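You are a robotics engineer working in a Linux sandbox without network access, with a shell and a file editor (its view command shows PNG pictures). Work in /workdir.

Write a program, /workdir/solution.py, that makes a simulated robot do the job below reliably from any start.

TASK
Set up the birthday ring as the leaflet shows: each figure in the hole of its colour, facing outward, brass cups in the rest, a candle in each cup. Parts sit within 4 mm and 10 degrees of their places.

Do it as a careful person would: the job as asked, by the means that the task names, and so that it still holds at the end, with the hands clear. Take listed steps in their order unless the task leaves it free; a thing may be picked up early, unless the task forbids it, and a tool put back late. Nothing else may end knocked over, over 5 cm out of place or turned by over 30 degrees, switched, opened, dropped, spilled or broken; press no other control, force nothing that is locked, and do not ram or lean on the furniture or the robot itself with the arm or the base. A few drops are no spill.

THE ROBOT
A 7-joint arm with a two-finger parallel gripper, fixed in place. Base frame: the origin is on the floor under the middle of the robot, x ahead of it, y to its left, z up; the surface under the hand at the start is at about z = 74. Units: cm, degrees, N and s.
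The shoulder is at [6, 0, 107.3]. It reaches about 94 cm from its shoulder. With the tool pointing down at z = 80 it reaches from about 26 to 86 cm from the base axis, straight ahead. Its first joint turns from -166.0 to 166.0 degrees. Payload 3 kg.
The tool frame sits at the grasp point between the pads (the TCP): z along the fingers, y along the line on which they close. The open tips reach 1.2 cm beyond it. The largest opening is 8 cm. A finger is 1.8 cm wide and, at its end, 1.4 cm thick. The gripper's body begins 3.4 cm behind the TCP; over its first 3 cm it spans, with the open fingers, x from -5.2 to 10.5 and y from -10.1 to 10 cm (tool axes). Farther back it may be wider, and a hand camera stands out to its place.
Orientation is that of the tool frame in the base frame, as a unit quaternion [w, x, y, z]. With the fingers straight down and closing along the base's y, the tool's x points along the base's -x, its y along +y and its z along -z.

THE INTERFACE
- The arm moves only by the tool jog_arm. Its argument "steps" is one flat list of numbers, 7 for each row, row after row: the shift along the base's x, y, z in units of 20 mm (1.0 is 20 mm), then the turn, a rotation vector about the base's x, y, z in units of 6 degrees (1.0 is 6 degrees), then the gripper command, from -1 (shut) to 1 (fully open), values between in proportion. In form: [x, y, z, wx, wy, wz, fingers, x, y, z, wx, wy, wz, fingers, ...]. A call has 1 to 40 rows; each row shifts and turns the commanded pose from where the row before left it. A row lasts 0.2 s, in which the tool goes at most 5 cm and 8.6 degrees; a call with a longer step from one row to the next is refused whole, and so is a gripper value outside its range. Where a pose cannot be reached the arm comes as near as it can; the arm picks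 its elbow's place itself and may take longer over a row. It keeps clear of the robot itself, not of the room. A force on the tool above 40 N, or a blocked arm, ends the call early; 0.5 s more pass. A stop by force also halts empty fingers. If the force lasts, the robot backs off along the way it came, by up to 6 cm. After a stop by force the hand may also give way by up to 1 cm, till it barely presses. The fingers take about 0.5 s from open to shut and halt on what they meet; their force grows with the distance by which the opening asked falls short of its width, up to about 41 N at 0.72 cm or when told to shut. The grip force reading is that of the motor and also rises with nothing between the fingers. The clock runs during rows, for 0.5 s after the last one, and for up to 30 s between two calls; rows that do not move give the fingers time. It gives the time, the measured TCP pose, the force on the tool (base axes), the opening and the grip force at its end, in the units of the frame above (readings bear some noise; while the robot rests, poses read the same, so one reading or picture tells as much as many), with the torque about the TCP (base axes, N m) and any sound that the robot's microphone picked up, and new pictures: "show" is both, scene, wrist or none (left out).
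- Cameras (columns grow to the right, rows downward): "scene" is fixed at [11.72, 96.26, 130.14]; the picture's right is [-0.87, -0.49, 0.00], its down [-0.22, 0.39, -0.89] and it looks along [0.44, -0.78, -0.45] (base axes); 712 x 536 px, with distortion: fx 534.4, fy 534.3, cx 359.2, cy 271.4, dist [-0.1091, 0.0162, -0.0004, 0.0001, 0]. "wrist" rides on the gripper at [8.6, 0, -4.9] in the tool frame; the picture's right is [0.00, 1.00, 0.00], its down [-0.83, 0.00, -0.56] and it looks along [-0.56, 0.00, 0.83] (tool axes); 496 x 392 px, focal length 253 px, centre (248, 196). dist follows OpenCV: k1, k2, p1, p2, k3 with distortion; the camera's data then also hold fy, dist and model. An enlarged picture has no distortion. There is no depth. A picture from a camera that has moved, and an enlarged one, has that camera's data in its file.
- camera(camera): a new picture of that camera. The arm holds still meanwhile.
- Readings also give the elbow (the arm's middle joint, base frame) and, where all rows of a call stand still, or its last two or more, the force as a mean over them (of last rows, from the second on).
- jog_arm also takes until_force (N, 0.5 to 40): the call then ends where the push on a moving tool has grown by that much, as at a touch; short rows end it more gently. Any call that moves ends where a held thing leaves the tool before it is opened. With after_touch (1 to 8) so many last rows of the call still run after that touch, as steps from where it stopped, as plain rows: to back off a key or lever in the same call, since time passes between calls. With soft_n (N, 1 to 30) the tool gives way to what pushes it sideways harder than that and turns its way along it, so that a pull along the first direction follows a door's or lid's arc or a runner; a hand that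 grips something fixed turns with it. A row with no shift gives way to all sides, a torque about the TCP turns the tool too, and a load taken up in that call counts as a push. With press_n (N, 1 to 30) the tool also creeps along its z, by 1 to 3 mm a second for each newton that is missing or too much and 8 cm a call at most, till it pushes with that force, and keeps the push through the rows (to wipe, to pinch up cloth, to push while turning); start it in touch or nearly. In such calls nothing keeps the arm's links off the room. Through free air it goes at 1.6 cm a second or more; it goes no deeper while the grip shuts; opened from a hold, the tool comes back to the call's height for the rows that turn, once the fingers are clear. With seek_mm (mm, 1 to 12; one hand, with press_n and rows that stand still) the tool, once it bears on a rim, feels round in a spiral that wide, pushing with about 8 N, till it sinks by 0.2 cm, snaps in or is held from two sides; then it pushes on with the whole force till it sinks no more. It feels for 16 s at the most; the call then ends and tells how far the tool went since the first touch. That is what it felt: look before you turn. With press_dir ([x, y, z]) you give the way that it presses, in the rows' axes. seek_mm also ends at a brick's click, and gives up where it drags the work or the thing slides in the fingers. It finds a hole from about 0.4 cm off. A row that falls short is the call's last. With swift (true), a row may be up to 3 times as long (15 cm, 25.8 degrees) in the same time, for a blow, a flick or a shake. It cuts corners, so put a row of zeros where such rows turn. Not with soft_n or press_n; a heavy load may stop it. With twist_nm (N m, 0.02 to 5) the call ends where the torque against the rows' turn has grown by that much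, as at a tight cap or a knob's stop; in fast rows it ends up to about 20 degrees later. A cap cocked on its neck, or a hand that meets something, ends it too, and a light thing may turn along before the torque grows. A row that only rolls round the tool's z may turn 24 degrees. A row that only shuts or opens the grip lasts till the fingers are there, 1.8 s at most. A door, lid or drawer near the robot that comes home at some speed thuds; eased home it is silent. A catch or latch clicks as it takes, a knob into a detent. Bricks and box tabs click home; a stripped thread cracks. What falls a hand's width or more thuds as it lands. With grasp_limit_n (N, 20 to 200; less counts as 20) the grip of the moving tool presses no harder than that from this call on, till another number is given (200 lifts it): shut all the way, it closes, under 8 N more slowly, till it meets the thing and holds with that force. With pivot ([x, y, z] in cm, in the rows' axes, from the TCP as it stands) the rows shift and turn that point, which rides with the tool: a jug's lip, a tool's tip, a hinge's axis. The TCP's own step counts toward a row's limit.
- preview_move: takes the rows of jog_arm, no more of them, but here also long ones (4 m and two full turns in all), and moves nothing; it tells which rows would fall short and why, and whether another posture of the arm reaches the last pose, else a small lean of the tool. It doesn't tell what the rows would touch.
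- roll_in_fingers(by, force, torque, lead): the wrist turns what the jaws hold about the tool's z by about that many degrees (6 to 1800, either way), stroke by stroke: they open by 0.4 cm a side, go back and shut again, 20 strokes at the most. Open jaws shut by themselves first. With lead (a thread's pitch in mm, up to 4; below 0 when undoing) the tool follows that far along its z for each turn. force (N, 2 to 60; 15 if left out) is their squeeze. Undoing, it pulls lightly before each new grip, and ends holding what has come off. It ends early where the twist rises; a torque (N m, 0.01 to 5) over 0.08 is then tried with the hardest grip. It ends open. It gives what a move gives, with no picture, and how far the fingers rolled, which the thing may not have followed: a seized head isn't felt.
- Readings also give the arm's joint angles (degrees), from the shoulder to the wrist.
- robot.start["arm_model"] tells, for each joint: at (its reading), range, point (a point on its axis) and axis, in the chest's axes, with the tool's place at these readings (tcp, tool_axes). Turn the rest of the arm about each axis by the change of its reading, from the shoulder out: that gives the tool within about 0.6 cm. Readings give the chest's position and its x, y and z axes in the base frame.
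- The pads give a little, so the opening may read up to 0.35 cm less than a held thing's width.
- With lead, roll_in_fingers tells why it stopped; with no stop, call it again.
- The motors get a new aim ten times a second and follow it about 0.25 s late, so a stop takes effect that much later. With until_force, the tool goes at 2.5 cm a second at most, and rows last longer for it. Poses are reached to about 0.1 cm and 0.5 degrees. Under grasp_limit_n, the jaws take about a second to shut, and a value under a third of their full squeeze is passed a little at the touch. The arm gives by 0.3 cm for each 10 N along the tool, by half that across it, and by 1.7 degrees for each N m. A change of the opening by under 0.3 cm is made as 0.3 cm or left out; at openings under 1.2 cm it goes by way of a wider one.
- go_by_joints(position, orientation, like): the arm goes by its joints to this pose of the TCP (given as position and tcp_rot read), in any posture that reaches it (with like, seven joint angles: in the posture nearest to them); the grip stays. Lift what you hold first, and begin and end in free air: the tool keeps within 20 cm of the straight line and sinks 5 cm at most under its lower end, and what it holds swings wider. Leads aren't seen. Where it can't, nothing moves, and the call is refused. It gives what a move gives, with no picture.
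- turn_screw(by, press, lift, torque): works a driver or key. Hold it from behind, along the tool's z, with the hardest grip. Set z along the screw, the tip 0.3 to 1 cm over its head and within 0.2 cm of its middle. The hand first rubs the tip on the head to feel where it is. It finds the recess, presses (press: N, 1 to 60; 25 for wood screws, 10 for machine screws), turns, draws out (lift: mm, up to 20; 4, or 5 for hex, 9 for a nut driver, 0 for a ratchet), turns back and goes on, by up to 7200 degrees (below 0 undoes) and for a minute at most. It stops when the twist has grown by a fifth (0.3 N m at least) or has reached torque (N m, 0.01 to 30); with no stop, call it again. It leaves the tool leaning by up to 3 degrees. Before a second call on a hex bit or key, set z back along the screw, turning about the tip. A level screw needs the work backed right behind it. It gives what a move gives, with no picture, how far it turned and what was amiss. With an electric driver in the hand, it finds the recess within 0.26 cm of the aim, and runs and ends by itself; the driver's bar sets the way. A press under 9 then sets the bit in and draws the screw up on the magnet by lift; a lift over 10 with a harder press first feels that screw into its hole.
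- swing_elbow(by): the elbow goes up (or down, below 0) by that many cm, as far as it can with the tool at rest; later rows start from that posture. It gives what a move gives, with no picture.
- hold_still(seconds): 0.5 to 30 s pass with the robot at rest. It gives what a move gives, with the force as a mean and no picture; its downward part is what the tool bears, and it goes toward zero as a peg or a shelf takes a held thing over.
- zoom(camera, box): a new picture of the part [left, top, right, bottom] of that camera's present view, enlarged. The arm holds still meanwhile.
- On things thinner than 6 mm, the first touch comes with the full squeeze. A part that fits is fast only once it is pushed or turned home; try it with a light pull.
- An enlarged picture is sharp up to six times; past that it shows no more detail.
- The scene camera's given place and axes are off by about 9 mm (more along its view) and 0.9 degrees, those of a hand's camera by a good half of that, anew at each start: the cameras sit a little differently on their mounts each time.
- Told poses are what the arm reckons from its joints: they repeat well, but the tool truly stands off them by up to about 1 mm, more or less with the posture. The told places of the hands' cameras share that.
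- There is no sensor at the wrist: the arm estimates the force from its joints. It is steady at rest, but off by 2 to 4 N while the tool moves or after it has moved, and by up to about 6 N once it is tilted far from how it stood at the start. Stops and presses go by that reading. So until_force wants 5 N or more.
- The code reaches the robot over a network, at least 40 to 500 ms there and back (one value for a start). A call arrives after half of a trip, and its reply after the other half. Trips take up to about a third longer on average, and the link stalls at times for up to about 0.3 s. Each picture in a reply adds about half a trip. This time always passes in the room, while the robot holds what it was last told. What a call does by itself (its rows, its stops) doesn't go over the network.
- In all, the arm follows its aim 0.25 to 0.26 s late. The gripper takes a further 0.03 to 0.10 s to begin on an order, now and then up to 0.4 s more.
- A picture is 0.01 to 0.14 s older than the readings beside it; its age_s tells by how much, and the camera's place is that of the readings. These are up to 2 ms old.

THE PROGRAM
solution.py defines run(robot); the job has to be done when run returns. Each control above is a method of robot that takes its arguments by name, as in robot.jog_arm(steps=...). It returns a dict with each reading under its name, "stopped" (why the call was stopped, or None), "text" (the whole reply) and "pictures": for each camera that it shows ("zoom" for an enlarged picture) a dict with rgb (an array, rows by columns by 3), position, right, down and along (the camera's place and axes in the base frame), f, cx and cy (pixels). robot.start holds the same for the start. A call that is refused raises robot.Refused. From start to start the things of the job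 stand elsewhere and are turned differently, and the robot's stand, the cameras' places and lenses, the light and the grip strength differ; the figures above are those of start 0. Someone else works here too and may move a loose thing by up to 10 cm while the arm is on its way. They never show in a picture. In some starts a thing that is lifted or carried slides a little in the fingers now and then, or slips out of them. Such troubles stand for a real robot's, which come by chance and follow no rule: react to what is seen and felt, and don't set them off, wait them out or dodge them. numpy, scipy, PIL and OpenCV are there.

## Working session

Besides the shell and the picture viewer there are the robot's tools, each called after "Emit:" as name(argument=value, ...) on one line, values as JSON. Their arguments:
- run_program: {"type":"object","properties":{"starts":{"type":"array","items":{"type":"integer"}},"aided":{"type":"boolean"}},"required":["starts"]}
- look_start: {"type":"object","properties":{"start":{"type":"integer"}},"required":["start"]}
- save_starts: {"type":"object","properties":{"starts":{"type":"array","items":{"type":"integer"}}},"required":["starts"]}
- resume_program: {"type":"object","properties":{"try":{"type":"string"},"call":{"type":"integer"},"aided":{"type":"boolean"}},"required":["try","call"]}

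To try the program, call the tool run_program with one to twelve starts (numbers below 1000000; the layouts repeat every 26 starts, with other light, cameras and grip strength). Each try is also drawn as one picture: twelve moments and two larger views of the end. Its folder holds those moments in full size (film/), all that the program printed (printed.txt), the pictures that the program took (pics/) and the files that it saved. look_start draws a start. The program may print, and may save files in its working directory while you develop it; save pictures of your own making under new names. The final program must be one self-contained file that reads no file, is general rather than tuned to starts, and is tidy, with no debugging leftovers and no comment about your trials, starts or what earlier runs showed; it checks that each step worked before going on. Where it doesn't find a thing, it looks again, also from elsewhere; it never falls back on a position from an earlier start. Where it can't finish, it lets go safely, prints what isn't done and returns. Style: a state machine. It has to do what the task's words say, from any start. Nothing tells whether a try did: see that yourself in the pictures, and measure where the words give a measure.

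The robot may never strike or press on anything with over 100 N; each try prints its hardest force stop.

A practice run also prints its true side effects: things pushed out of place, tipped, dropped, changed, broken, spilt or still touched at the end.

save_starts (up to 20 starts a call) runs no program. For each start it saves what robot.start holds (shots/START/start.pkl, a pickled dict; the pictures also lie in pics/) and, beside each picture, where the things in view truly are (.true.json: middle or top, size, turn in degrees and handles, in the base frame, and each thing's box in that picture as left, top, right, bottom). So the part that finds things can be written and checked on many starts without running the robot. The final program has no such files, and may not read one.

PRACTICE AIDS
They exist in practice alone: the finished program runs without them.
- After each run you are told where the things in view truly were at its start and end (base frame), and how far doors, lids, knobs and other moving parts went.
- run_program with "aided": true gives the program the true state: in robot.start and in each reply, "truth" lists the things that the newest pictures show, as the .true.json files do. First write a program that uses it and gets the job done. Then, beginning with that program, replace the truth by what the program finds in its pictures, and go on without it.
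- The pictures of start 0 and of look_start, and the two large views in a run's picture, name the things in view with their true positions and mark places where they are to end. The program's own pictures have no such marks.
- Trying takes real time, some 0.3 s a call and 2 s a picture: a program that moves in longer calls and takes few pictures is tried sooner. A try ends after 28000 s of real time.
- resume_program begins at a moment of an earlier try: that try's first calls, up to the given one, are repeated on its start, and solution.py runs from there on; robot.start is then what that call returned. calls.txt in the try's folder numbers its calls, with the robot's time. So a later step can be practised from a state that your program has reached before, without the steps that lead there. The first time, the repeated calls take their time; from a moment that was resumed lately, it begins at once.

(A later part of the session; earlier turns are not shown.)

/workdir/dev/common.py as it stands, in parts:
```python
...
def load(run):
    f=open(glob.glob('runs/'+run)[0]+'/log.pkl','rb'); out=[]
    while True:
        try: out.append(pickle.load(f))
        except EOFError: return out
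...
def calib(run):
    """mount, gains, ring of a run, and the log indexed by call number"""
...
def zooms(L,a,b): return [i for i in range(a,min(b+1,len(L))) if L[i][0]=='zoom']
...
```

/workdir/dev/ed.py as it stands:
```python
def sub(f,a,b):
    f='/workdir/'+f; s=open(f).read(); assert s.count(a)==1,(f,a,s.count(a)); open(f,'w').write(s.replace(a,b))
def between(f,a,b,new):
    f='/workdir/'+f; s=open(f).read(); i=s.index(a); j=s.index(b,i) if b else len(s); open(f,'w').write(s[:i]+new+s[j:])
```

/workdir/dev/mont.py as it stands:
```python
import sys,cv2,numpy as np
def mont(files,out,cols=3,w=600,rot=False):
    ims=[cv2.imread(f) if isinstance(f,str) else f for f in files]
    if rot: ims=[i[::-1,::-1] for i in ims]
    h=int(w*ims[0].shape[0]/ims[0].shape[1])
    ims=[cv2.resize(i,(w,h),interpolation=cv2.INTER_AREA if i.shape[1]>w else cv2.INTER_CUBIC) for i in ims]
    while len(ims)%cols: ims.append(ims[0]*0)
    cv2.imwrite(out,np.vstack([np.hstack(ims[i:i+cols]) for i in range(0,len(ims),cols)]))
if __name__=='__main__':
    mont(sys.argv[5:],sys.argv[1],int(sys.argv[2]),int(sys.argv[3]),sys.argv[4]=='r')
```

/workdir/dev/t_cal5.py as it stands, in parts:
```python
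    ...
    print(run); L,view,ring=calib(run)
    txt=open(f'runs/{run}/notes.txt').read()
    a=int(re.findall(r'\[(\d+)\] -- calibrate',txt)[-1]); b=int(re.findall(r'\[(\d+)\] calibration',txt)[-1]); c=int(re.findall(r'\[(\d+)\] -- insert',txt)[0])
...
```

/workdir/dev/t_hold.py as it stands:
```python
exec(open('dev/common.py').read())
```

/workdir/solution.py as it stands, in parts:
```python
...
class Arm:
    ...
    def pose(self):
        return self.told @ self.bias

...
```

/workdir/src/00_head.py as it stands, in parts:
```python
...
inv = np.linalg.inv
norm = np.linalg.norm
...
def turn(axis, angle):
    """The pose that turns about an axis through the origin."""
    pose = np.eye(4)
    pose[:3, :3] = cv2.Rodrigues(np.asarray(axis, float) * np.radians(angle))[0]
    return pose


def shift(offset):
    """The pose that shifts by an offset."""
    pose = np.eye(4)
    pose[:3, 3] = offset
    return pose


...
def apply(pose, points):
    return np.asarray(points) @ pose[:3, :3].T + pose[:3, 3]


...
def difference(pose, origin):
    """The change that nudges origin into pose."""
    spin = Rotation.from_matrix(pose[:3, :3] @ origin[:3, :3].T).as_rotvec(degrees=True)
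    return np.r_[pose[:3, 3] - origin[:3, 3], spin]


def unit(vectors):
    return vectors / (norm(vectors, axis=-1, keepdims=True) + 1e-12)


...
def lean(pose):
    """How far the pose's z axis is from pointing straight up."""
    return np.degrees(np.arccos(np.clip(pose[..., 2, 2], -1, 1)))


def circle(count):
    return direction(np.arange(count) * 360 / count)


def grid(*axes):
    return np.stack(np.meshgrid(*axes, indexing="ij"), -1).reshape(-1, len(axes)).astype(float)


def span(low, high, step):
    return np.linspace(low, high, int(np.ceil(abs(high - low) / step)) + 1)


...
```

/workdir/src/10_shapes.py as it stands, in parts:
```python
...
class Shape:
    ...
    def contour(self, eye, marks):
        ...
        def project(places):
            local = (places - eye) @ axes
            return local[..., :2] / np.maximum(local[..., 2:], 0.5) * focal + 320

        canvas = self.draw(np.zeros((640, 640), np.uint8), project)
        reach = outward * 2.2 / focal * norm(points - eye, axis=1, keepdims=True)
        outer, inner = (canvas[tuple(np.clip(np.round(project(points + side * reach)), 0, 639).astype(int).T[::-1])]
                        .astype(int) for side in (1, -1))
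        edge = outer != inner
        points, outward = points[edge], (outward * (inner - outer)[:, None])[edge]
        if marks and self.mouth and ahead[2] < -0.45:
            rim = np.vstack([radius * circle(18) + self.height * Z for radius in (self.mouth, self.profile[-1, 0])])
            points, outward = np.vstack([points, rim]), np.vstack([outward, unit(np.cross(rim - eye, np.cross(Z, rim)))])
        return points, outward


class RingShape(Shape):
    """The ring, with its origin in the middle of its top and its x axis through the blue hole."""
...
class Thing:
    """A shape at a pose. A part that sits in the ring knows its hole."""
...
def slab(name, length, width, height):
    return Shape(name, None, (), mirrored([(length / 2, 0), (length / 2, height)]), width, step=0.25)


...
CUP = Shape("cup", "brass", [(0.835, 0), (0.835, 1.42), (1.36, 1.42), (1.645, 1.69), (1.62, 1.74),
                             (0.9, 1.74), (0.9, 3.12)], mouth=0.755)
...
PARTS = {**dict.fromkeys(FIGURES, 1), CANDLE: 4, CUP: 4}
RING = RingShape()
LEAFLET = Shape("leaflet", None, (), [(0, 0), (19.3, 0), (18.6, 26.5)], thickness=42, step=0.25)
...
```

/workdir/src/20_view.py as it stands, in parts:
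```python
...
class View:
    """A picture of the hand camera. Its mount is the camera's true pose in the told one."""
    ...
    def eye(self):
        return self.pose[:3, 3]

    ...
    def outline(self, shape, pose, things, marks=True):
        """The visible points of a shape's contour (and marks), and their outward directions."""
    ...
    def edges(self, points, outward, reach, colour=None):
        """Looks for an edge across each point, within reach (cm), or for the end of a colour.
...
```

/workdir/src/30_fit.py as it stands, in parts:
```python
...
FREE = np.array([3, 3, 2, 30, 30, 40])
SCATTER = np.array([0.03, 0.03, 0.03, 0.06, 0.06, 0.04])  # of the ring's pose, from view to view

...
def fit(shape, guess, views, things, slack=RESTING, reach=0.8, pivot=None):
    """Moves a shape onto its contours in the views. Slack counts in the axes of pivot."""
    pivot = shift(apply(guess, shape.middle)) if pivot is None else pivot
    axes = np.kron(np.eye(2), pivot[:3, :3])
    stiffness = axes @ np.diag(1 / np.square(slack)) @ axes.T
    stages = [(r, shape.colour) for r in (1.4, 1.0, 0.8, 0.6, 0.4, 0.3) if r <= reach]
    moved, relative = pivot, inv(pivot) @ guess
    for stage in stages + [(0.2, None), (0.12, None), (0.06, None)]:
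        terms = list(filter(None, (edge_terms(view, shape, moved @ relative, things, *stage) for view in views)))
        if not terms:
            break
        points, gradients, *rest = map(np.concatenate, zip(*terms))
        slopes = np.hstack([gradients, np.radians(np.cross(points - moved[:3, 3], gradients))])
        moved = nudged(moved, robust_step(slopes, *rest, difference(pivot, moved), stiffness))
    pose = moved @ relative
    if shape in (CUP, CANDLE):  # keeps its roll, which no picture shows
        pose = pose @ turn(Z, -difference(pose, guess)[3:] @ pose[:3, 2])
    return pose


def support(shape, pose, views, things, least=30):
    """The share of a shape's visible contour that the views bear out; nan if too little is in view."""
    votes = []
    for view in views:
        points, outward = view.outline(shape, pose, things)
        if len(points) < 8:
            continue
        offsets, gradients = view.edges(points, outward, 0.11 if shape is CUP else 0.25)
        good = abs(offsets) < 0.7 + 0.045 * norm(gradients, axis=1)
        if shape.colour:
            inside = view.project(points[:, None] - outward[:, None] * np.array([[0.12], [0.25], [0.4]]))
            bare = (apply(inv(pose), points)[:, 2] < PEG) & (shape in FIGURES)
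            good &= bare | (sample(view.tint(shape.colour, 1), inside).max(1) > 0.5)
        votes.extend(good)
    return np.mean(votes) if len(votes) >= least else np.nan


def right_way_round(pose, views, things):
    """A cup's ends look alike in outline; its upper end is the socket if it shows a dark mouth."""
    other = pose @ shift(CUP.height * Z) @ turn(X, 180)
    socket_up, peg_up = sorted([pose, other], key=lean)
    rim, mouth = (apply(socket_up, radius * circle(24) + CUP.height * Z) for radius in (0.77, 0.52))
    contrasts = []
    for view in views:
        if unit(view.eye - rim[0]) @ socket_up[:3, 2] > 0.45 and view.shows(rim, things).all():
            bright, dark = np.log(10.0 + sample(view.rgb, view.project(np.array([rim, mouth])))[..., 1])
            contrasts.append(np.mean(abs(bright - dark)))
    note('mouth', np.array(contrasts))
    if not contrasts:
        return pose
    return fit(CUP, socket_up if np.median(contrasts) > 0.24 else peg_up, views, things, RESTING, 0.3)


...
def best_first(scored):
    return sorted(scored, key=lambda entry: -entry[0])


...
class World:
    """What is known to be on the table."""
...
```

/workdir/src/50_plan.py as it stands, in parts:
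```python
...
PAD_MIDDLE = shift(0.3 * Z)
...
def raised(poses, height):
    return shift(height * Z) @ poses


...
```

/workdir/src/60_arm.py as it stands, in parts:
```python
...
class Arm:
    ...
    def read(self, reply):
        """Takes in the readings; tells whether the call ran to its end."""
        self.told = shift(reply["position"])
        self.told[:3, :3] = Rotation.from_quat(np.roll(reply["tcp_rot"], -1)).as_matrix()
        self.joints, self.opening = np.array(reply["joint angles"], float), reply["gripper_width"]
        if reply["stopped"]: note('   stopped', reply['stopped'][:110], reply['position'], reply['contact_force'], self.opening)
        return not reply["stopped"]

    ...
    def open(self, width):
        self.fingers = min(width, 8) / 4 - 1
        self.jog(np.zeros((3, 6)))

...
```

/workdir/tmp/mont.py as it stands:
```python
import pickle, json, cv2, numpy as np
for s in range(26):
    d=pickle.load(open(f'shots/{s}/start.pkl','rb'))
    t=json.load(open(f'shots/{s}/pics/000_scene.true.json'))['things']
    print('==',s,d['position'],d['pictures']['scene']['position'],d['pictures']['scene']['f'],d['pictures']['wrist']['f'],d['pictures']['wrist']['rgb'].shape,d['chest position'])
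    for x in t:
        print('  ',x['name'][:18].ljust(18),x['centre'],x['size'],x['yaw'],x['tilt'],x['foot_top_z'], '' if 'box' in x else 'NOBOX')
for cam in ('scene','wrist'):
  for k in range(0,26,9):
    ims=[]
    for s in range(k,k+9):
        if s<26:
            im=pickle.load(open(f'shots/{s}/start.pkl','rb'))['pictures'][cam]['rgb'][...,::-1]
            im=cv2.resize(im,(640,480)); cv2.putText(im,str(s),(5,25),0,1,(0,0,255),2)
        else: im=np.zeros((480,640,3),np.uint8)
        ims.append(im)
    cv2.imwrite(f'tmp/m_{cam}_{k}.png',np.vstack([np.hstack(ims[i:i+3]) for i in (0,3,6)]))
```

```bash
cd /workdir && cat > tmp/q.py <<'E'
exec(open('dev/common.py').read())
for run in sorted(glob.glob('runs/01[24]_*')):
    run=run[5:]; L=[l for l in load(run) if not isinstance(l[2],str)]; txt=open(f'runs/{run}/notes.txt').read()
    out=[]
    for m in re.finditer(r'\[(\d+)\] (plan|pre|width|hold) (\S+)(.*)',txt):
        n=int(m[1])
        if m[2]=='plan': name=m[3]; pl=re.sub(' +',' ',m[4].split(']',1)[1])
        def tr(n):
            k=max(i for i in range(n+1) if 'tcp_rot' in L[i][2])
            c=[t for t in L[n][2].get('truth',[]) if name in t['name'] and 'block' not in t['name']]
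            return min(c,key=lambda t:norm(np.subtract(t['centre'],L[k][2]['position']))) if c else None
        if m[2]=='width': first=True
        if m[2]=='hold' and first and tr(n):
            first=False; d=np.array(m[4].strip(' []').split(),float)
            if tr(n)['tilt']>1.5 or norm(d[:3])>0.35 or norm(d[3:])>2.5: print(run,n,name,pl,'| true tilt',tr(n)['tilt'],'est',m[3],d)
E
python3 tmp/q.py
```

```text
012_start12 201 number  96.25 [4.2 7. 1.8] tilt 13.75 110.0 False | true tilt 96 est 0.99 [-0.    0.02  0.04  1.95  0.59 -0.29]
012_start12 228 number  95.52 [4.2 7. 2.05] tilt 20.52 75.0 True | true tilt 1 est 0.88 [ 0.13 -0.06 -0.01 -4.7  -0.33  1.42]
012_start12 255 cup  0.64 [1.8 4.5 0. ] tilt 0.64 0.0 True | true tilt 2 est 0.79 [-0.04 -0.12  0.09  1.52 -0.22  0.01]
012_start23 121 heart  0.22 [1.19 4. 3.75] tilt 35.1 35.0 True | true tilt 0 est 0.71 [ 1.71  0.06  0.29 -0.09 17.02  1.29]
012_start23 248 toadstool  0.12 [1.19 4. 0. ] tilt 0.12 0.0 True | true tilt 1 est 0.88 [-0.15  0.06  0.11  0.42 -2.89  0.71]
012_start23 386 cup  0.5 [1.8 4.5 0. ] tilt 10.2 10.0 True | true tilt 1 est 0.9 [ 0.05  0.12 -0.06  0.21  2.58 -0.04]
012_start24 94 tree  94.97 [3.28 4.5 4.25] tilt 50.28 45.0 False | true tilt 2 est 0.88 [-0.04 -0.06  0.1  -0.1   0.21  1.69]
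012_start24 299 cup  3.67 [1.8 4.5 0. ] tilt 3.67 0.0 True | true tilt 2 est 0.6 [-0.08 -0.11  0.01 -1.18 -1.33 -0.01]
012_start24 326 cup  68.23 [1.8 4.5 0.75] tilt 28.23 40.0 True | true tilt 2 est 0.72 [-0.01 -0.09  0.13 -1.18  1.28 -0.99]
012_start24 352 cup  0.19 [1.8 4.5 0. ] tilt 5.19 5.0 True | true tilt 2 est 0.79 [-0.01 -0.2   0.12  1.85  3.78  0.17]
012_start3 189 cup  0.06 [1.8 4.5 0. ] tilt 9.96 10.0 True | true tilt 0 est 0.7 [-0.27 -0.03  0.29  1.58  2.96  0.29]
012_start3 233 cup  0.46 [1.8 4.5 0. ] tilt 9.65 10.0 True | true tilt 1 est 0.69 [-0.06 -0.    0.11 -0.43  2.58 -0.08]
014_start0 71 star  0.3 [1.19 4. 6.35] tilt 44.86 45.0 True | true tilt 4 est 0.72 [ 0.59 -0.02  0.33  0.33  7.43 -0.4 ]
014_start0 116 tree  96.09 [3.74 6.5 5.15] tilt 0.73 95.52 False | true tilt 96 est 1.0 [-0.04  0.01 -0.05 -7.58 -2.56  0.51]
014_start0 140 tree  96.7 [4.4 7. 4.27] tilt 7.72 96.08 False | true tilt 96 est 1.0 [ 0.02 -0.08 -0.08 -0.81 -0.42 -0.59]
014_start0 164 tree  96.56 [3.28 6. 2.25] tilt 51.56 45.0 False | true tilt 1 est 0.89 [-0.07  0.02  0.09  1.63 -0.73  2.14]
014_start0 241 toadstool  0.29 [4.74 7.5 1.5 ] tilt 4.9 5.0 True | true tilt 5 est 0.89 [ 0.25  0.16  0.08 -2.16  4.15  0.19]
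014_start0 292 cup  0.23 [1.8 4.5 0. ] tilt 10.23 10.0 True | true tilt 1 est 0.75 [-0.11 -0.    0.14 -0.23  3.63 -0.04]
014_start0 316 cup  0.66 [1.8 4.5 0. ] tilt 0.66 0.0 True | true tilt 2 est 0.88 [-0.08 -0.07  0.03  1.75  0.06 -0.01]
014_start0 345 cup  0.19 [1.8 4.5 0. ] tilt 10.09 10.0 True | true tilt 1 est 0.66 [-0.08 -0.05  0.14  1.05  3.41  0.19]
014_start0 371 cup  0.35 [1.8 4.5 0. ] tilt 0.35 0.0 True | true tilt 1 est 0.81 [-0.06 -0.07  0.07  1.52  2.81 -0.01]
014_start1 286 cup  0.29 [1.8 4.5 0. ] tilt 9.76 10.0 True | true tilt 0 est 0.75 [-0.07  0.02  0.13  0.2   3.52  0.04]
014_start1 313 cup  0.59 [1.8 4.5 0. ] tilt 0.59 0.0 True | true tilt 1 est 0.79 [-0.04  0.02  0.4  -0.25  0.81  0.  ]
014_start1 386 candle  0.1 [1.2 4. 0. ] tilt 0.1 0.0 True | true tilt 3 est 0.9 [-0.16  0.06  2.16 -0.31 -2.68 -0.01]
014_start13 96 tree  0.53 [1.19 4. 0. ] tilt 15.11 15.0 True | true tilt 2 est 0.85 [-0.6  -0.04  2.04  0.59 -1.57 -0.46]
014_start13 119 heart  98.21 [4.48 7. 3.39] tilt 2.17 96.08 False | true tilt 97 est 1.0 [-0.08  0.09  0.05  1.62 -0.06  0.66]
014_start13 170 toadstool  0.14 [1.19 4. 0. ] tilt 0.14 0.0 True | true tilt 0 est 0.98 [-0.06  0.09  1.83 -0.39  0.73 -0.04]
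014_start17 138 heart  97.84 [4.74 7.5 3.7 ] tilt 47.7 50.94 True | true tilt 6 est 0.93 [-0.43  0.2   0.41 -0.14 -5.36  2.97]
014_start17 202 number  0.32 [1.19 4. 0. ] tilt 10.31 10.0 True | true tilt 0 est 0.8 [-0.43 -0.    0.5  -0.11 -5.06 -0.43]
014_start17 283 number  123.32 [4.94 7.5 6.06] tilt 39.75 116.22 False | true tilt 96 est 0.79 [ 0.02 -0.04  0.08 -0.27 -0.99 -0.92]
014_start17 310 number  96.06 [4.2 7. 2.25] tilt 26.06 70.0 False | true tilt 1 est 1.0 [ 0.06 -0.04  0.03  4.13 -0.11 -2.02]
014_start17 334 number  0.21 [1.19 4. 0. ] tilt 5.17 5.0 True | true tilt 0 est 0.79 [-0.39 -0.01  0.41  0.34 -5.09  0.44]
014_start17 408 number  123.38 [2.54 5. 7.92] tilt 50.2 135.29 False | true tilt 93 est 0.87 [-0.31 -0.03  0.22  0.57  4.9  -1.  ]
014_start17 438 number  95.77 [4.2 7. 2.25] tilt 25.77 70.0 False | true tilt 0 est 1.0 [ 0.03 -0.01  0.01 -3.95 -0.02  1.71]
014_start17 464 number  0.1 [1.19 4. 0. ] tilt 10.07 10.0 True | true tilt 0 est 0.76 [-0.44  0.01  0.47 -0.17 -4.81  0.25]
014_start17 626 cup  0.19 [1.8 4.5 0. ] tilt 4.81 5.0 True | true tilt 1 est 0.77 [-0.06 -0.    0.09 -0.05  3.46 -0.  ]
014_start17 799 candle  0.18 [1.2 4. 0. ] tilt 0.18 0.0 True | true tilt 1 est 0.96 [ 0.04 -0.04  1.74  0.04  0.62  0.  ]
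014_start18 130 heart  98.06 [1.67 4.5 6.75] tilt 21.94 120.0 False | true tilt 98 est 0.65 [-0.22 -0.06 -0.31  3.6  14.76 -3.55]
014_start18 253 toadstool  0.73 [1.19 4. 0.3 ] tilt 25.23 25.0 True | true tilt 5 est 0.88 [-0.96 -0.04  1.2   0.44 -4.67 -0.65]
014_start18 355 cup  0.3 [1.8 4.5 0. ] tilt 9.87 10.0 True | true tilt 0 est 0.89 [ 0.05 -0.02  0.44  0.23 -0.08 -0.04]
014_start18 410 cup  0.23 [1.8 4.5 0. ] tilt 0.23 0.0 True | true tilt 1 est 0.92 [-0.1  -0.03  0.52 -0.03 -1.42 -0.  ]
014_start20 67 star  96.68 [4.65 7.5 2.05] tilt 21.68 75.0 False | true tilt 1 est 1.0 [-0.14 -0.08  0.04  3.96  0.18 -0.69]
014_start20 348 cup  0.18 [1.8 4.5 0. ] tilt 0.18 0.0 True | true tilt 0 est 0.76 [-0.04  0.    0.03 -0.21  3.08 -0.01]
014_start21 71 star  97.18 [6.97 8. 4.12] tilt 0.27 97.0 False | true tilt 96 est 0.96 [-0.11 -0.02  0.05  0.44 -3.06  0.04]
014_start21 98 star  97.03 [4.65 7.5 2.25] tilt 22.04 75.0 True | true tilt 1 est 0.97 [ 0.04 -0.01  0.08  3.22  0.13 -1.06]
014_start21 194 number  0.49 [1.19 4. 0. ] tilt 0.49 0.0 True | true tilt 1 est 0.91 [-0.23  0.    0.24 -0.19 -5.9  -0.08]
014_start21 565 cup  0.3 [1.8 4.5 0. ] tilt 9.98 10.0 True | true tilt 1 est 0.77 [-0.27 -0.01  0.32  0.39  1.91  0.08]
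014_start21 689 cup  0.88 [1.8 4.5 0. ] tilt 5.61 5.0 True | true tilt 1 est 0.82 [-0.03 -0.01  0.14  0.18  3.69  0.01]
```

```bash
cd /workdir && cat >> dev/common.py <<'E'
SH={s.name:s for s in PARTS}
def truepose(t,sh):
    R=turn(Z,t['yaw']); return shift(t['centre']-apply(R,sh.middle))@R
def dots(v,sh,p,k=2,things=()):
    pts,out=v.outline(sh,p,things); off,gr=v.edges(pts,out,0.11 if sh is CUP else 0.25); good=abs(off)<0.7+0.045*norm(gr,axis=1)
    im=cv2.resize(v.rgb[...,::-1],None,fx=k,fy=k,interpolation=cv2.INTER_CUBIC)
    for u,a in zip(v.project(pts),good): cv2.circle(im,tuple(np.round((u+.5)*k).astype(int)),2,(255,255,0) if a else (0,0,255),-1)
    return im
E
cat > tmp/q.py <<'E'
exec(open('dev/common.py').read())
ims=[]
for run,n,name in (('014_start17',202,'number'),('014_start21',194,'number'),('012_start23',121,'heart')):
    L,view,ring=calib(run); v=view(n); sh=SH[name]
    t=[t for t in L[n][2]['truth'] if name in t['name']][0]; print(t,ring[2,3])
    p=shift((ring[2,3]-76.06)*Z)@truepose(t,sh)
    q=fit(sh,p,[v],(),[0.15,0.1,0.1,2,3,2],0.2,v.tool@PAD_MIDDLE)
    print(support(sh,p,[v],()),support(sh,q,[v],()),difference(inv(v.tool)@q,inv(v.tool)@p))
    ims+=[dots(v,sh,p)[:,300:-300]]
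cv2.imwrite('tmp/a.png',np.hstack(ims))
E
python3 tmp/q.py
```

```text
{'name': 'wooden number', 'centre': [46.1, 5.4, 83.1], 'size': [4.2, 2.5, 7.9], 'yaw': -93.0, 'tilt': 0, 'foot_top_z': [79.2, 87.1]} 76.17548851829604
0.6617647058823529 0.7285714285714285 [-0.01  0.06  0.03 -0.29 -0.65  0.17]
{'name': 'wooden number', 'centre': [55.7, 8.6, 83.1], 'size': [4.2, 2.5, 7.9], 'yaw': -86.0, 'tilt': 1, 'foot_top_z': [79.1, 87.1]} 76.12598813043518
0.68 0.7866666666666666 [-0.12 -0.03  0.06 -0.27 -0.4   0.52]
{'name': 'wooden heart', 'centre': [77.3, 23.6, 82.4], 'size': [4.8, 2.5, 6.6], 'yaw': -79.0, 'tilt': 0, 'foot_top_z': [79.1, 85.7]} 76.19190491714969
0.1694915254237288 0.85 [-0.08 -0.08 -0.05 -0.27 -0.23  0.41]
```

View /workdir/tmp/a.png

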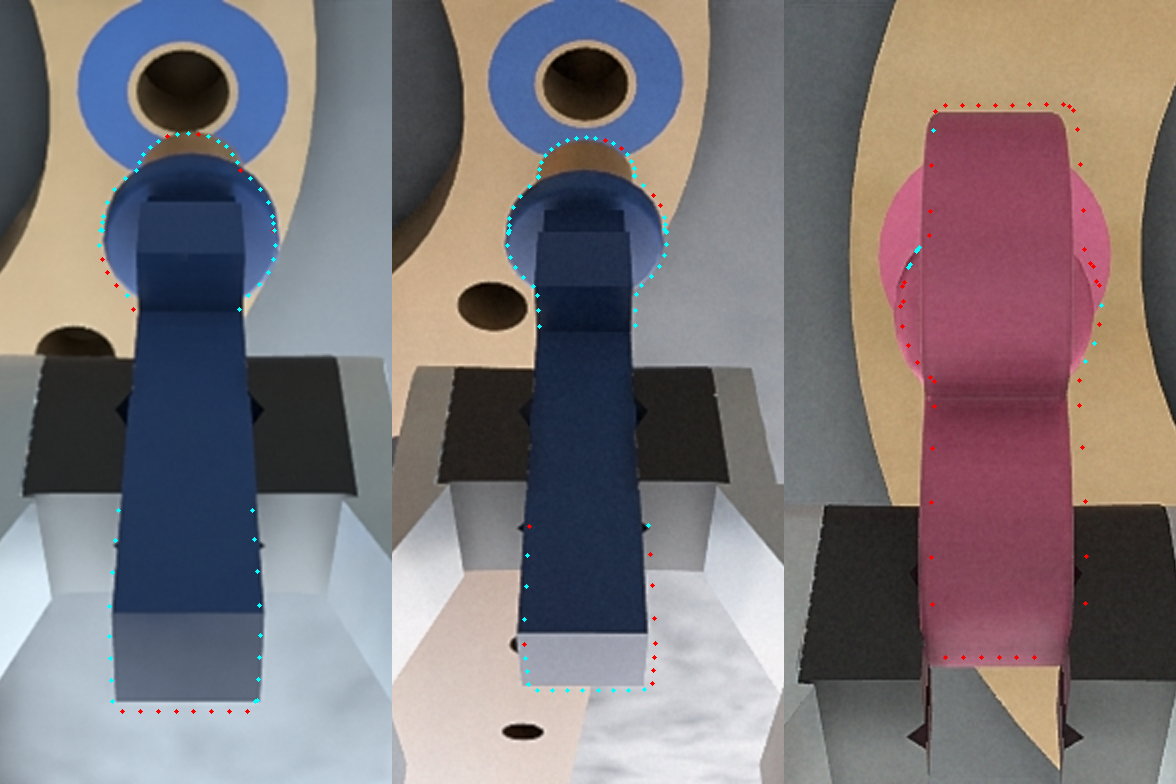

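```bash
cd /workdir && cat > dev/replay.py <<'E'
"""replays a run with its own solution.py; dumps the job's state at each state change"""
import sys,pickle,os,numpy as np
run=sys.argv[1]; d=f'/workdir/runs/{run}'
src=open(d+'/solution.py').read().split('# ==== development wrapper')[0]
G={}; exec(src,G)
f=open(d+'/log.pkl','rb')
class R:
    class Refused(Exception): pass
    n=0
    start=pickle.load(f)[2]
    def __getattr__(s,name):
        def call(**kw):
            nm,k,out=pickle.load(f); assert nm==name,(nm,name,R.n)
            if isinstance(out,str): raise R.Refused(out)
            R.n+=1; return out
        return call
out=open(d+'/states.pkl','wb')
def note(*a):
    if a[0] in('--','hold','pre','check'):
        w=job.world; T=lambda t:(t.shape.name,t.pose.copy(),t.hole,t.shape.boxes)
        pickle.dump(dict(n=R.n,what=a[1] if a[0]=='--' else '#'+a[0],step=job.step and (job.step[0].name,job.step[1]),part=job.part and T(job.part),grasp=job.grasp and tuple(job.grasp),goal=job.goal,direct=job.direct,
            things=w and [T(t) for t in w.things],border=w and w.border,spots=w and w.spots,table=w and w.table,mount=job.arm.mount,gains=job.arm.gains,joints=job.arm.joints,pose=job.arm.pose,opening=job.arm.opening),out)
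G['note']=note; G['print']=lambda *a:None
job=G['Job'](R()); job.run(); print(run,'ok',R.n)
E
time (ls runs | grep -E '^01[24]_' | OMP_NUM_THREADS=1 xargs -P2 -n1 python3 dev/replay.py)
```

```text
012_start12 ok 462
012_start23 ok 507
012_start3 ok 406
014_start0 ok 488
014_start1 ok 430
012_start24 ok 681
014_start11 ok 426
014_start13 ok 701
014_start17 ok 818
014_start18 ok 540
014_start20 ok 468
014_start21 ok 836
real	7m48.042s
user	14m15.358s
sys	0m16.363s
```

```bash
cd /workdir && cat >> dev/common.py <<'E'
def states(run):
    f=open(f'runs/{run}/states.pkl','rb'); out=[]
    while True:
        try: out.append(pickle.load(f))
        except EOFError: return out
def mkthing(t):
    name,pose,hole,boxes=t
    sh=SH.get(name) or {'ring':RING,'leaflet':LEAFLET}.get(name) or slab(name,*(boxes[0][1]-boxes[0][0]))
    x=Thing(sh,pose.copy()); x.hole=hole; return x
def mkworld(s):
    T=[mkthing(t) for t in s['things']]; w=World(T[0].pose); w.table=s['table']; w.border=s['border']; w.spots=s['spots']
    w.parts=[t for t in T if t.shape in PARTS]; w.fixtures=[t for t in T[1:] if t.shape not in PARTS]; return w
def rawview(L,n,s):
    return (L[n][2]['pictures']['zoom'],s['mount'],s['gains'],[l[2]['gripper_width'] for l in L[:n] if 'gripper_width' in l[2]][-1])
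def log(run): return [l for l in load(run) if not isinstance(l[2],str)]
E
cat > dev/mk_hold.py <<'E'
exec(open('dev/common.py').read())
cases=[]
for run in sorted(glob.glob('runs/*/states.pkl')):
    run=run.split('/')[1]; L=log(run); S=states(run)
    if run.startswith('012'):
        m=calib(run)[1](zooms(L,0,99)[0]); m=inv(m.told)@m.pose
    k=9
    for s in S:
        if run.startswith('012'): s['mount']=m
        if s['what']=='grip': fresh=True
        if s['what']=='align' and fresh: prior=s['grasp'][1]; fresh=False; k=0; w=s['grasp'][2]
        if s['what']=='insert': k=9
        if s['what']=='#hold' and k<2:
            k+=1; n=s['n']; name=s['part'][0]
            c=[t for t in L[n][2].get('truth',[]) if name in t['name'] and 'block' not in t['name']]
            if c: cases.append(dict(run=run,n=n,name=name,prior=prior,width=w,view=rawview(L,n,s),old=s['part'][1],dz=s['table']-74,truth=min(c,key=lambda t:norm(t['centre']-s['pose'][:3,3]))))
pickle.dump(cases,open('tmp/hold.pkl','wb')); print(len(cases))
E
python3 dev/mk_hold.py
cat > tmp/e.py <<'E'
exec(open('dev/ed.py').read())
sub('src/10_shapes.py','''        return points, outward


class RingShape''','''        if marks and not self.round and abs(ahead[1]) < 0.4 and norm(self.middle - eye) < 22:
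            creases = self.creases(eye)
            points, outward = np.vstack([points, creases]), np.vstack([outward, unit(np.cross(creases - eye, Y))])
        return points, outward

    def creases(self, eye):
        """Points on those sharp edges across the plate that can be seen from eye."""
        sides = unit(np.roll(self.outline, -1, 0) - self.outline)
        sharp = self.layers[:, (sides * np.roll(sides, 1, 0)).sum(1) < 0.8]
        points = np.linspace(*sharp, 6)[1:-1].reshape(-1, 3)
        rays = points[:, None] + unit(eye - points)[:, None] * span(0.05, 7, 0.15)[:, None]
        polygon = self.outline.astype(np.float32)
        return points[[not any(cv2.pointPolygonTest(polygon, (x, z), False) > 0 for x, y, z in ray if abs(y) < 0.6) for ray in rays]]


class RingShape''')
sub('src/30_fit.py','def support(shape, pose, views, things, least=30):','def support(shape, pose, views, things, least=30, coloured=True):')
sub('src/30_fit.py','        if shape.colour:\n            inside','        if shape.colour and coloured:\n            inside')
sub('src/30_fit.py','''def right_way_round(''','''def in_fingers(shape, guess, view):
    """The pose of a held part, which may have slid down or swung round, and its support."""
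    pivot = view.tool @ PAD_MIDDLE

    def rated(start, slack):
        pose = fit(shape, start, [view], (), slack, 0.2, pivot)
        change = difference(pose, guess)
        score = np.nan_to_num(support(shape, pose, [view], (), coloured=False))
        return score - min(0.08, norm(change[:3]) / 4) - norm(change[3:]) / 150, pose

    best = rated(guess, HELD)
    if best[0] < 0.8:
        best = best_first([best] + [rated(raised(guess, -slide), HELD) for slide in span(0.15, 2.7, 0.15)])[0]
    if best[0] < 0.7:
        starts = [raised(pivot @ turn(Y, angle) @ inv(pivot) @ guess, -slide)
                  for angle, slide in grid(span(-24, 24, 4), span(-0.3, 2.1, 0.3))]
        best = best_first([best] + [rated(start, 2 * HELD) for start in starts])[0]
    return best


def right_way_round(''')
sub('src/30_fit.py','''SCATTER =''','''HELD = np.array([0.15, 0.1, 0.1, 2, 2, 2])
SCATTER =''')
E
python3 tmp/e.py
cat > dev/t_hold.py <<'E'
exec(open('dev/common.py').read())
exec(os.environ.get('X',''))
from multiprocessing import Pool
C=pickle.load(open('tmp/hold.pkl','rb'))
def one(c):
    v=View(*c['view']); sh=SH[c['name']]; t=c['truth']; t0=time.time()
    g=v.tool@inv(c['prior']); sc,p=in_fingers(sh,g,v)
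    e=apply(p,sh.middle)-t['centre']-c['dz']*Z
    return sc,norm(e),lean(p)-t['tilt'],time.time()-t0,e,p
with Pool(2) as P: R=P.map(one,C)
pickle.dump(R,open('tmp/holdres.pkl','wb'))
for i,(c,r) in enumerate(zip(C,R)):
    if r[0]<0.62 or r[1]>0.27 or abs(r[2])>2.2: print(i,c['run'],c['n'],c['name'],'w%.1f'%c['width'],'tilt %.0f'%(180-lean(c['prior'])),'score %.2f dtilt %.1f'%(r[0],r[2]),r[4],c['truth']['tilt'])
A=np.array([r[:4] for r in R])
for name in SH:
    a=A[[c['name']==name for c in C]]; print(name,len(a),'score',np.percentile(a[:,0],[5,50]),'pos',np.percentile(a[:,1],[50,95]),'tilt',np.percentile(abs(a[:,2]),[50,95]),'t %.1f'%a[:,3].max())
E
time OMP_NUM_THREADS=1 python3 dev/t_hold.py
```

```text
352
43 012_start23 276 number w4.2 tilt 25 score 0.89 dtilt -2.9 [ 0.1   0.08 -0.06] 3
51 012_start23 389 cup w1.8 tilt 10 score 0.96 dtilt -2.6 [-0.09  0.11  0.04] 3
102 012_start3 189 cup w1.8 tilt 10 score 0.69 dtilt 2.4 [ 0.18  0.05 -0.24] 0
120 014_start0 116 tree w3.7 tilt 96 score 0.93 dtilt 0.3 [ 0.13 -0.22 -0.09] 96
122 014_start0 140 tree w4.4 tilt 96 score 0.96 dtilt 0.4 [ 0.15 -0.23 -0.08] 96
129 014_start0 218 heart w4.8 tilt 30 score 0.93 dtilt -0.5 [ 0.06 -0.18 -0.22] 1
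133 014_start0 269 number w4.2 tilt 25 score 0.93 dtilt -2.9 [ 0.1  -0.14 -0.02] 3
134 014_start0 292 cup w1.8 tilt 10 score 0.75 dtilt 3.6 [ 0.15 -0.67 -0.34] 1
141 014_start0 374 cup w1.8 tilt 0 score 0.77 dtilt -2.7 [ 0.15 -0.15 -0.05] 3
160 014_start1 203 cup w1.8 tilt 10 score 0.68 dtilt 1.7 [ 0.08 -0.2  -0.22] 0
172 014_start1 386 candle w1.2 tilt 0 score 0.91 dtilt -2.0 [-0.14  0.3  -0.29] 3
173 014_start1 389 candle w1.2 tilt 0 score 0.82 dtilt 1.8 [-0.13  0.31 -0.26] 0
189 014_start11 253 cup w1.8 tilt 10 score 0.95 dtilt 2.4 [-0.12  0.05 -0.08] 0
198 014_start11 382 candle w1.2 tilt 0 score 0.97 dtilt 0.6 [-0.04  0.21 -0.18] 0
231 014_start17 141 heart w4.7 tilt 51 score 0.75 dtilt 2.4 [-0.07 -0.1  -0.07] 0
253 014_start17 629 cup w1.8 tilt 5 score 0.76 dtilt -2.5 [ 0.05 -0.12 -0.1 ] 3
254 014_start17 669 cup w1.8 tilt 25 score 0.86 dtilt 0.2 [-0.07 -0.24 -0.16] 1
255 014_start17 672 cup w1.8 tilt 25 score 0.86 dtilt -0.8 [-0.14 -0.24 -0.17] 3
280 014_start18 380 cup w1.8 tilt 10 score 0.93 dtilt 0.5 [ 0.01  0.23 -0.15] 1
334 014_start21 565 cup w1.8 tilt 10 score 0.73 dtilt 0.8 [ 0.22 -0.22 -0.39] 1
star 28 score [0.76 0.9 ] pos [0.12 0.21] tilt [0.45 0.79] t 1.5
tree 34 score [0.84 0.93] pos [0.15 0.24] tilt [0.67 1.08] t 0.2
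heart 30 score [0.72 0.93] pos [0.12 0.2 ] tilt [0.4  1.29] t 0.9
toadstool 26 score [0.72 0.87] pos [0.13 0.2 ] tilt [0.26 0.83] t 1.0
number 44 score [0.74 0.9 ] pos [0.12 0.21] tilt [0.59 1.73] t 1.2
candle 94 score [0.85 0.93] pos [0.15 0.23] tilt [0.37 0.9 ] t 0.1
cup 96 score [0.72 0.84] pos [0.14 0.3 ] tilt [0.33 2.41] t 0.7
real	0m11.104s
user	0m19.212s
sys	0m0.416s
```

```bash
cd /workdir && cat > dev/v_hold.py <<'E'
exec(open('dev/common.py').read())
C=pickle.load(open('tmp/hold.pkl','rb')); R=pickle.load(open('tmp/holdres.pkl','rb')); a=[];b=[]
for i in map(int,sys.argv[1:]):
    c=C[i]; v=View(*c['view']); sh=SH[c['name']]; g=v.tool@inv(c['prior'])
    a.append(dots(v,sh,g)[:,230:-230]); b.append(dots(v,sh,R[i][5])[:,230:-230]); print(i,difference(inv(v.tool)@R[i][5],inv(v.tool)@g))
mont(a+b,'tmp/a.png',len(a),400)
E
python3 dev/v_hold.py 134 334 253 43
```

```text
134 [-0.67 -0.04  0.18  0.72 -4.58  0.15]
334 [-0.28 -0.01  0.33 -0.02  1.71  0.01]
253 [-0.02 -0.    0.07  0.2   3.08  0.02]
43 [-0.23  0.03 -0.04 -0.24 -2.06  0.75]
```

View /workdir/tmp/a.png

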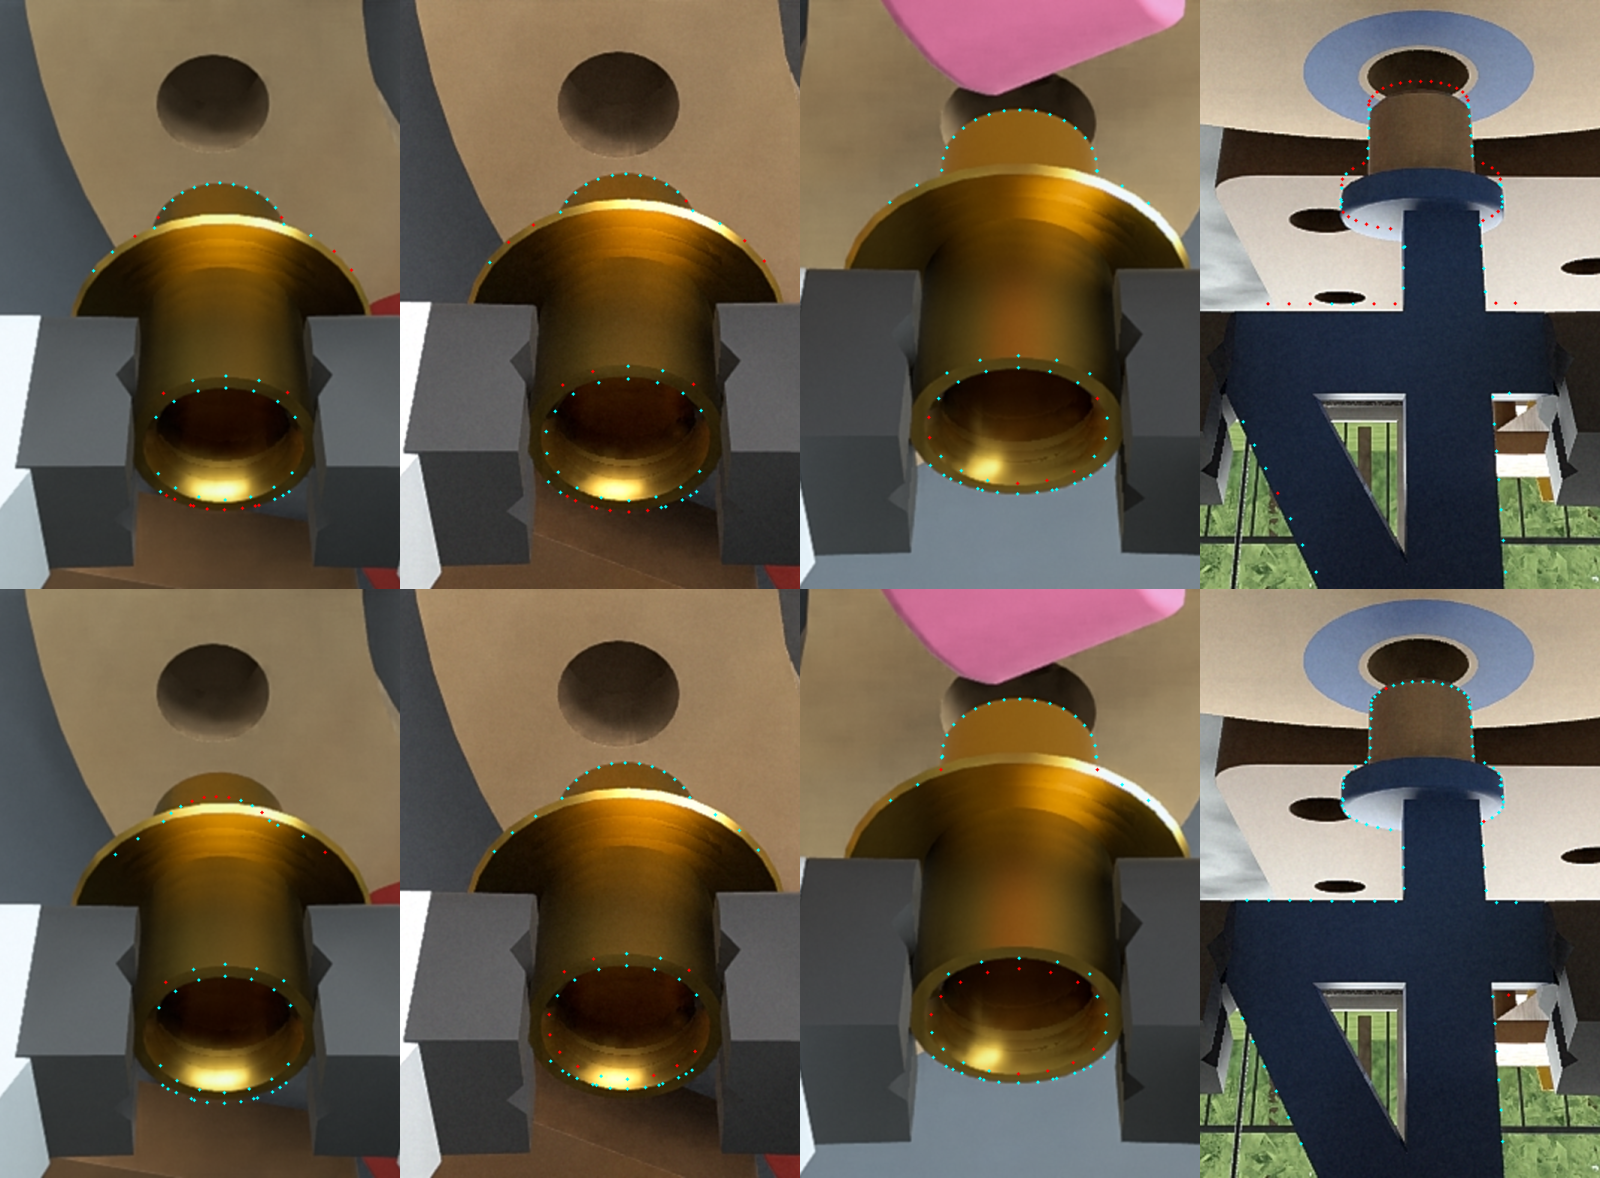

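```bash
cd /workdir && cat > tmp/e.py <<'E'
exec(open('dev/ed.py').read())
sub('src/30_fit.py','''    stages = [(r, shape.colour) for r in (1.4, 1.0, 0.8, 0.6, 0.4, 0.3) if r <= reach]
''','''    stages = [(r, shape.colour if r > 0.2 else None) for r in (1.4, 1.0, 0.8, 0.6, 0.4, 0.3, 0.2, 0.12, 0.06) if r <= reach]
''')
sub('src/30_fit.py','for stage in stages + [(0.2, None), (0.12, None), (0.06, None)]:','for stage in stages:')
between('src/30_fit.py','    def rated(start, slack):','def right_way_round','''    def rated(start, reach, slack=HELD):
        pose = fit(shape, start, [view], (), slack, reach, pivot)
        change = difference(pose, guess)
        score = np.nan_to_num(support(shape, pose, [view], (), coloured=False))
        return score - min(0.08, norm(change[:3]) / 4) - norm(change[3:]) / 150, pose

    best = best_first(rated(guess, reach) for reach in (0.06, 0.12, 0.2))[0]
    if best[0] < 0.8:
        best = best_first([best] + [rated(raised(guess, -slide), 0.12) for slide in span(0.1, 2.7, 0.1)])[0]
    if best[0] < 0.65:
        starts = [raised(pivot @ turn(Y, angle) @ inv(pivot) @ guess, -slide)
                  for angle, slide in grid(span(-24, 24, 4), span(-0.3, 2.1, 0.3))]
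        best = best_first([best] + [rated(start, 0.2, 2 * HELD) for start in starts])[0]
    return best


''')
E
python3 tmp/e.py; export OMP_NUM_THREADS=1; python3 dev/t_hold.py; sed -i 's/rim = np.vstack(\[radius \* circle(18) + self.height \* Z for radius in (self.mouth, self.profile\[-1, 0\])\])/rim = self.mouth * circle(24) + self.height * Z/' src/10_shapes.py;  python3 dev/t_hold.py | grep cup; X='HELD=np.array([0.15,0.1,0.15,2,1.2,2])' python3 dev/t_hold.py
```

```text
43 012_start23 276 number w4.2 tilt 25 score 0.89 dtilt -2.9 [ 0.1   0.08 -0.06] 3
120 014_start0 116 tree w3.7 tilt 96 score 0.93 dtilt 0.3 [ 0.13 -0.22 -0.09] 96
122 014_start0 140 tree w4.4 tilt 96 score 0.96 dtilt 0.4 [ 0.15 -0.23 -0.08] 96
129 014_start0 218 heart w4.8 tilt 30 score 0.93 dtilt -0.6 [ 0.06 -0.18 -0.21] 1
140 014_start0 371 cup w1.8 tilt 0 score 0.76 dtilt 2.3 [ 0.23 -0.08 -0.08] 1
160 014_start1 203 cup w1.8 tilt 10 score 0.68 dtilt 1.7 [ 0.08 -0.2  -0.22] 0
172 014_start1 386 candle w1.2 tilt 0 score 0.90 dtilt -1.9 [-0.14  0.28 -0.27] 3
173 014_start1 389 candle w1.2 tilt 0 score 0.82 dtilt 1.7 [-0.13  0.29 -0.24] 0
189 014_start11 253 cup w1.8 tilt 10 score 0.95 dtilt 2.4 [-0.12  0.05 -0.08] 0
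198 014_start11 382 candle w1.2 tilt 0 score 0.97 dtilt 0.6 [-0.04  0.21 -0.18] 0
231 014_start17 141 heart w4.7 tilt 51 score 0.75 dtilt 2.4 [-0.07 -0.1  -0.07] 0
255 014_start17 672 cup w1.8 tilt 25 score 0.86 dtilt -0.8 [-0.14 -0.24 -0.17] 3
334 014_start21 565 cup w1.8 tilt 10 score 0.70 dtilt 0.9 [ 0.23 -0.16 -0.33] 1
star 28 score [0.76 0.91] pos [0.13 0.21] tilt [0.41 0.74] t 1.6
tree 34 score [0.84 0.93] pos [0.14 0.24] tilt [0.58 1.09] t 0.2
heart 30 score [0.72 0.93] pos [0.12 0.2 ] tilt [0.42 1.46] t 0.9
toadstool 26 score [0.74 0.87] pos [0.13 0.2 ] tilt [0.31 0.84] t 1.0
number 44 score [0.73 0.9 ] pos [0.12 0.21] tilt [0.52 1.49] t 0.3
candle 94 score [0.87 0.94] pos [0.14 0.23] tilt [0.34 0.79] t 0.1
cup 96 score [0.74 0.85] pos [0.13 0.25] tilt [0.32 1.01] t 0.1
255 014_start17 672 cup w1.8 tilt 25 score 0.86 dtilt -2.9 [-0.07 -0.13 -0.04] 3
cup 96 score [0.78 0.85] pos [0.13 0.2 ] tilt [0.31 0.69] t 0.1
43 012_start23 276 number w4.2 tilt 25 score 0.90 dtilt -2.6 [ 0.1   0.08 -0.06] 3
120 014_start0 116 tree w3.7 tilt 96 score 0.93 dtilt 0.3 [ 0.14 -0.22 -0.08] 96
122 014_start0 140 tree w4.4 tilt 96 score 0.96 dtilt 0.4 [ 0.15 -0.22 -0.08] 96
129 014_start0 218 heart w4.8 tilt 30 score 0.93 dtilt -0.6 [ 0.06 -0.18 -0.21] 1
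172 014_start1 386 candle w1.2 tilt 0 score 0.90 dtilt -1.8 [-0.14  0.27 -0.26] 3
173 014_start1 389 candle w1.2 tilt 0 score 0.82 dtilt 1.6 [-0.13  0.28 -0.23] 0
198 014_start11 382 candle w1.2 tilt 0 score 0.97 dtilt 0.5 [-0.04  0.21 -0.19] 0
230 014_start17 138 heart w4.7 tilt 51 score 0.79 dtilt -2.4 [-0.03 -0.12 -0.01] 6
231 014_start17 141 heart w4.7 tilt 51 score 0.75 dtilt 7.0 [-0.03 -0.31 -0.09] 0
255 014_start17 672 cup w1.8 tilt 25 score 0.87 dtilt -2.7 [-0.07 -0.12 -0.04] 3
268 014_start18 130 heart w1.7 tilt 120 score 0.66 dtilt -5.0 [0.01 0.04 0.01] 98
269 014_start18 133 heart w1.7 tilt 120 score 0.65 dtilt -4.6 [0.12 0.08 0.04] 98
280 014_start18 380 cup w1.8 tilt 10 score 0.93 dtilt 0.4 [ 0.01  0.23 -0.15] 1
star 28 score [0.77 0.91] pos [0.13 0.21] tilt [0.4  0.74] t 1.6
tree 34 score [0.85 0.93] pos [0.15 0.24] tilt [0.66 1.05] t 0.2
heart 30 score [0.69 0.93] pos [0.12 0.25] tilt [0.42 4.84] t 1.0
toadstool 26 score [0.72 0.87] pos [0.13 0.19] tilt [0.42 0.91] t 1.0
number 44 score [0.74 0.9 ] pos [0.12 0.21] tilt [0.5  1.43] t 0.3
candle 94 score [0.87 0.95] pos [0.14 0.23] tilt [0.32 0.81] t 0.1
cup 96 score [0.78 0.85] pos [0.13 0.2 ] tilt [0.31 0.7 ] t 0.1
```

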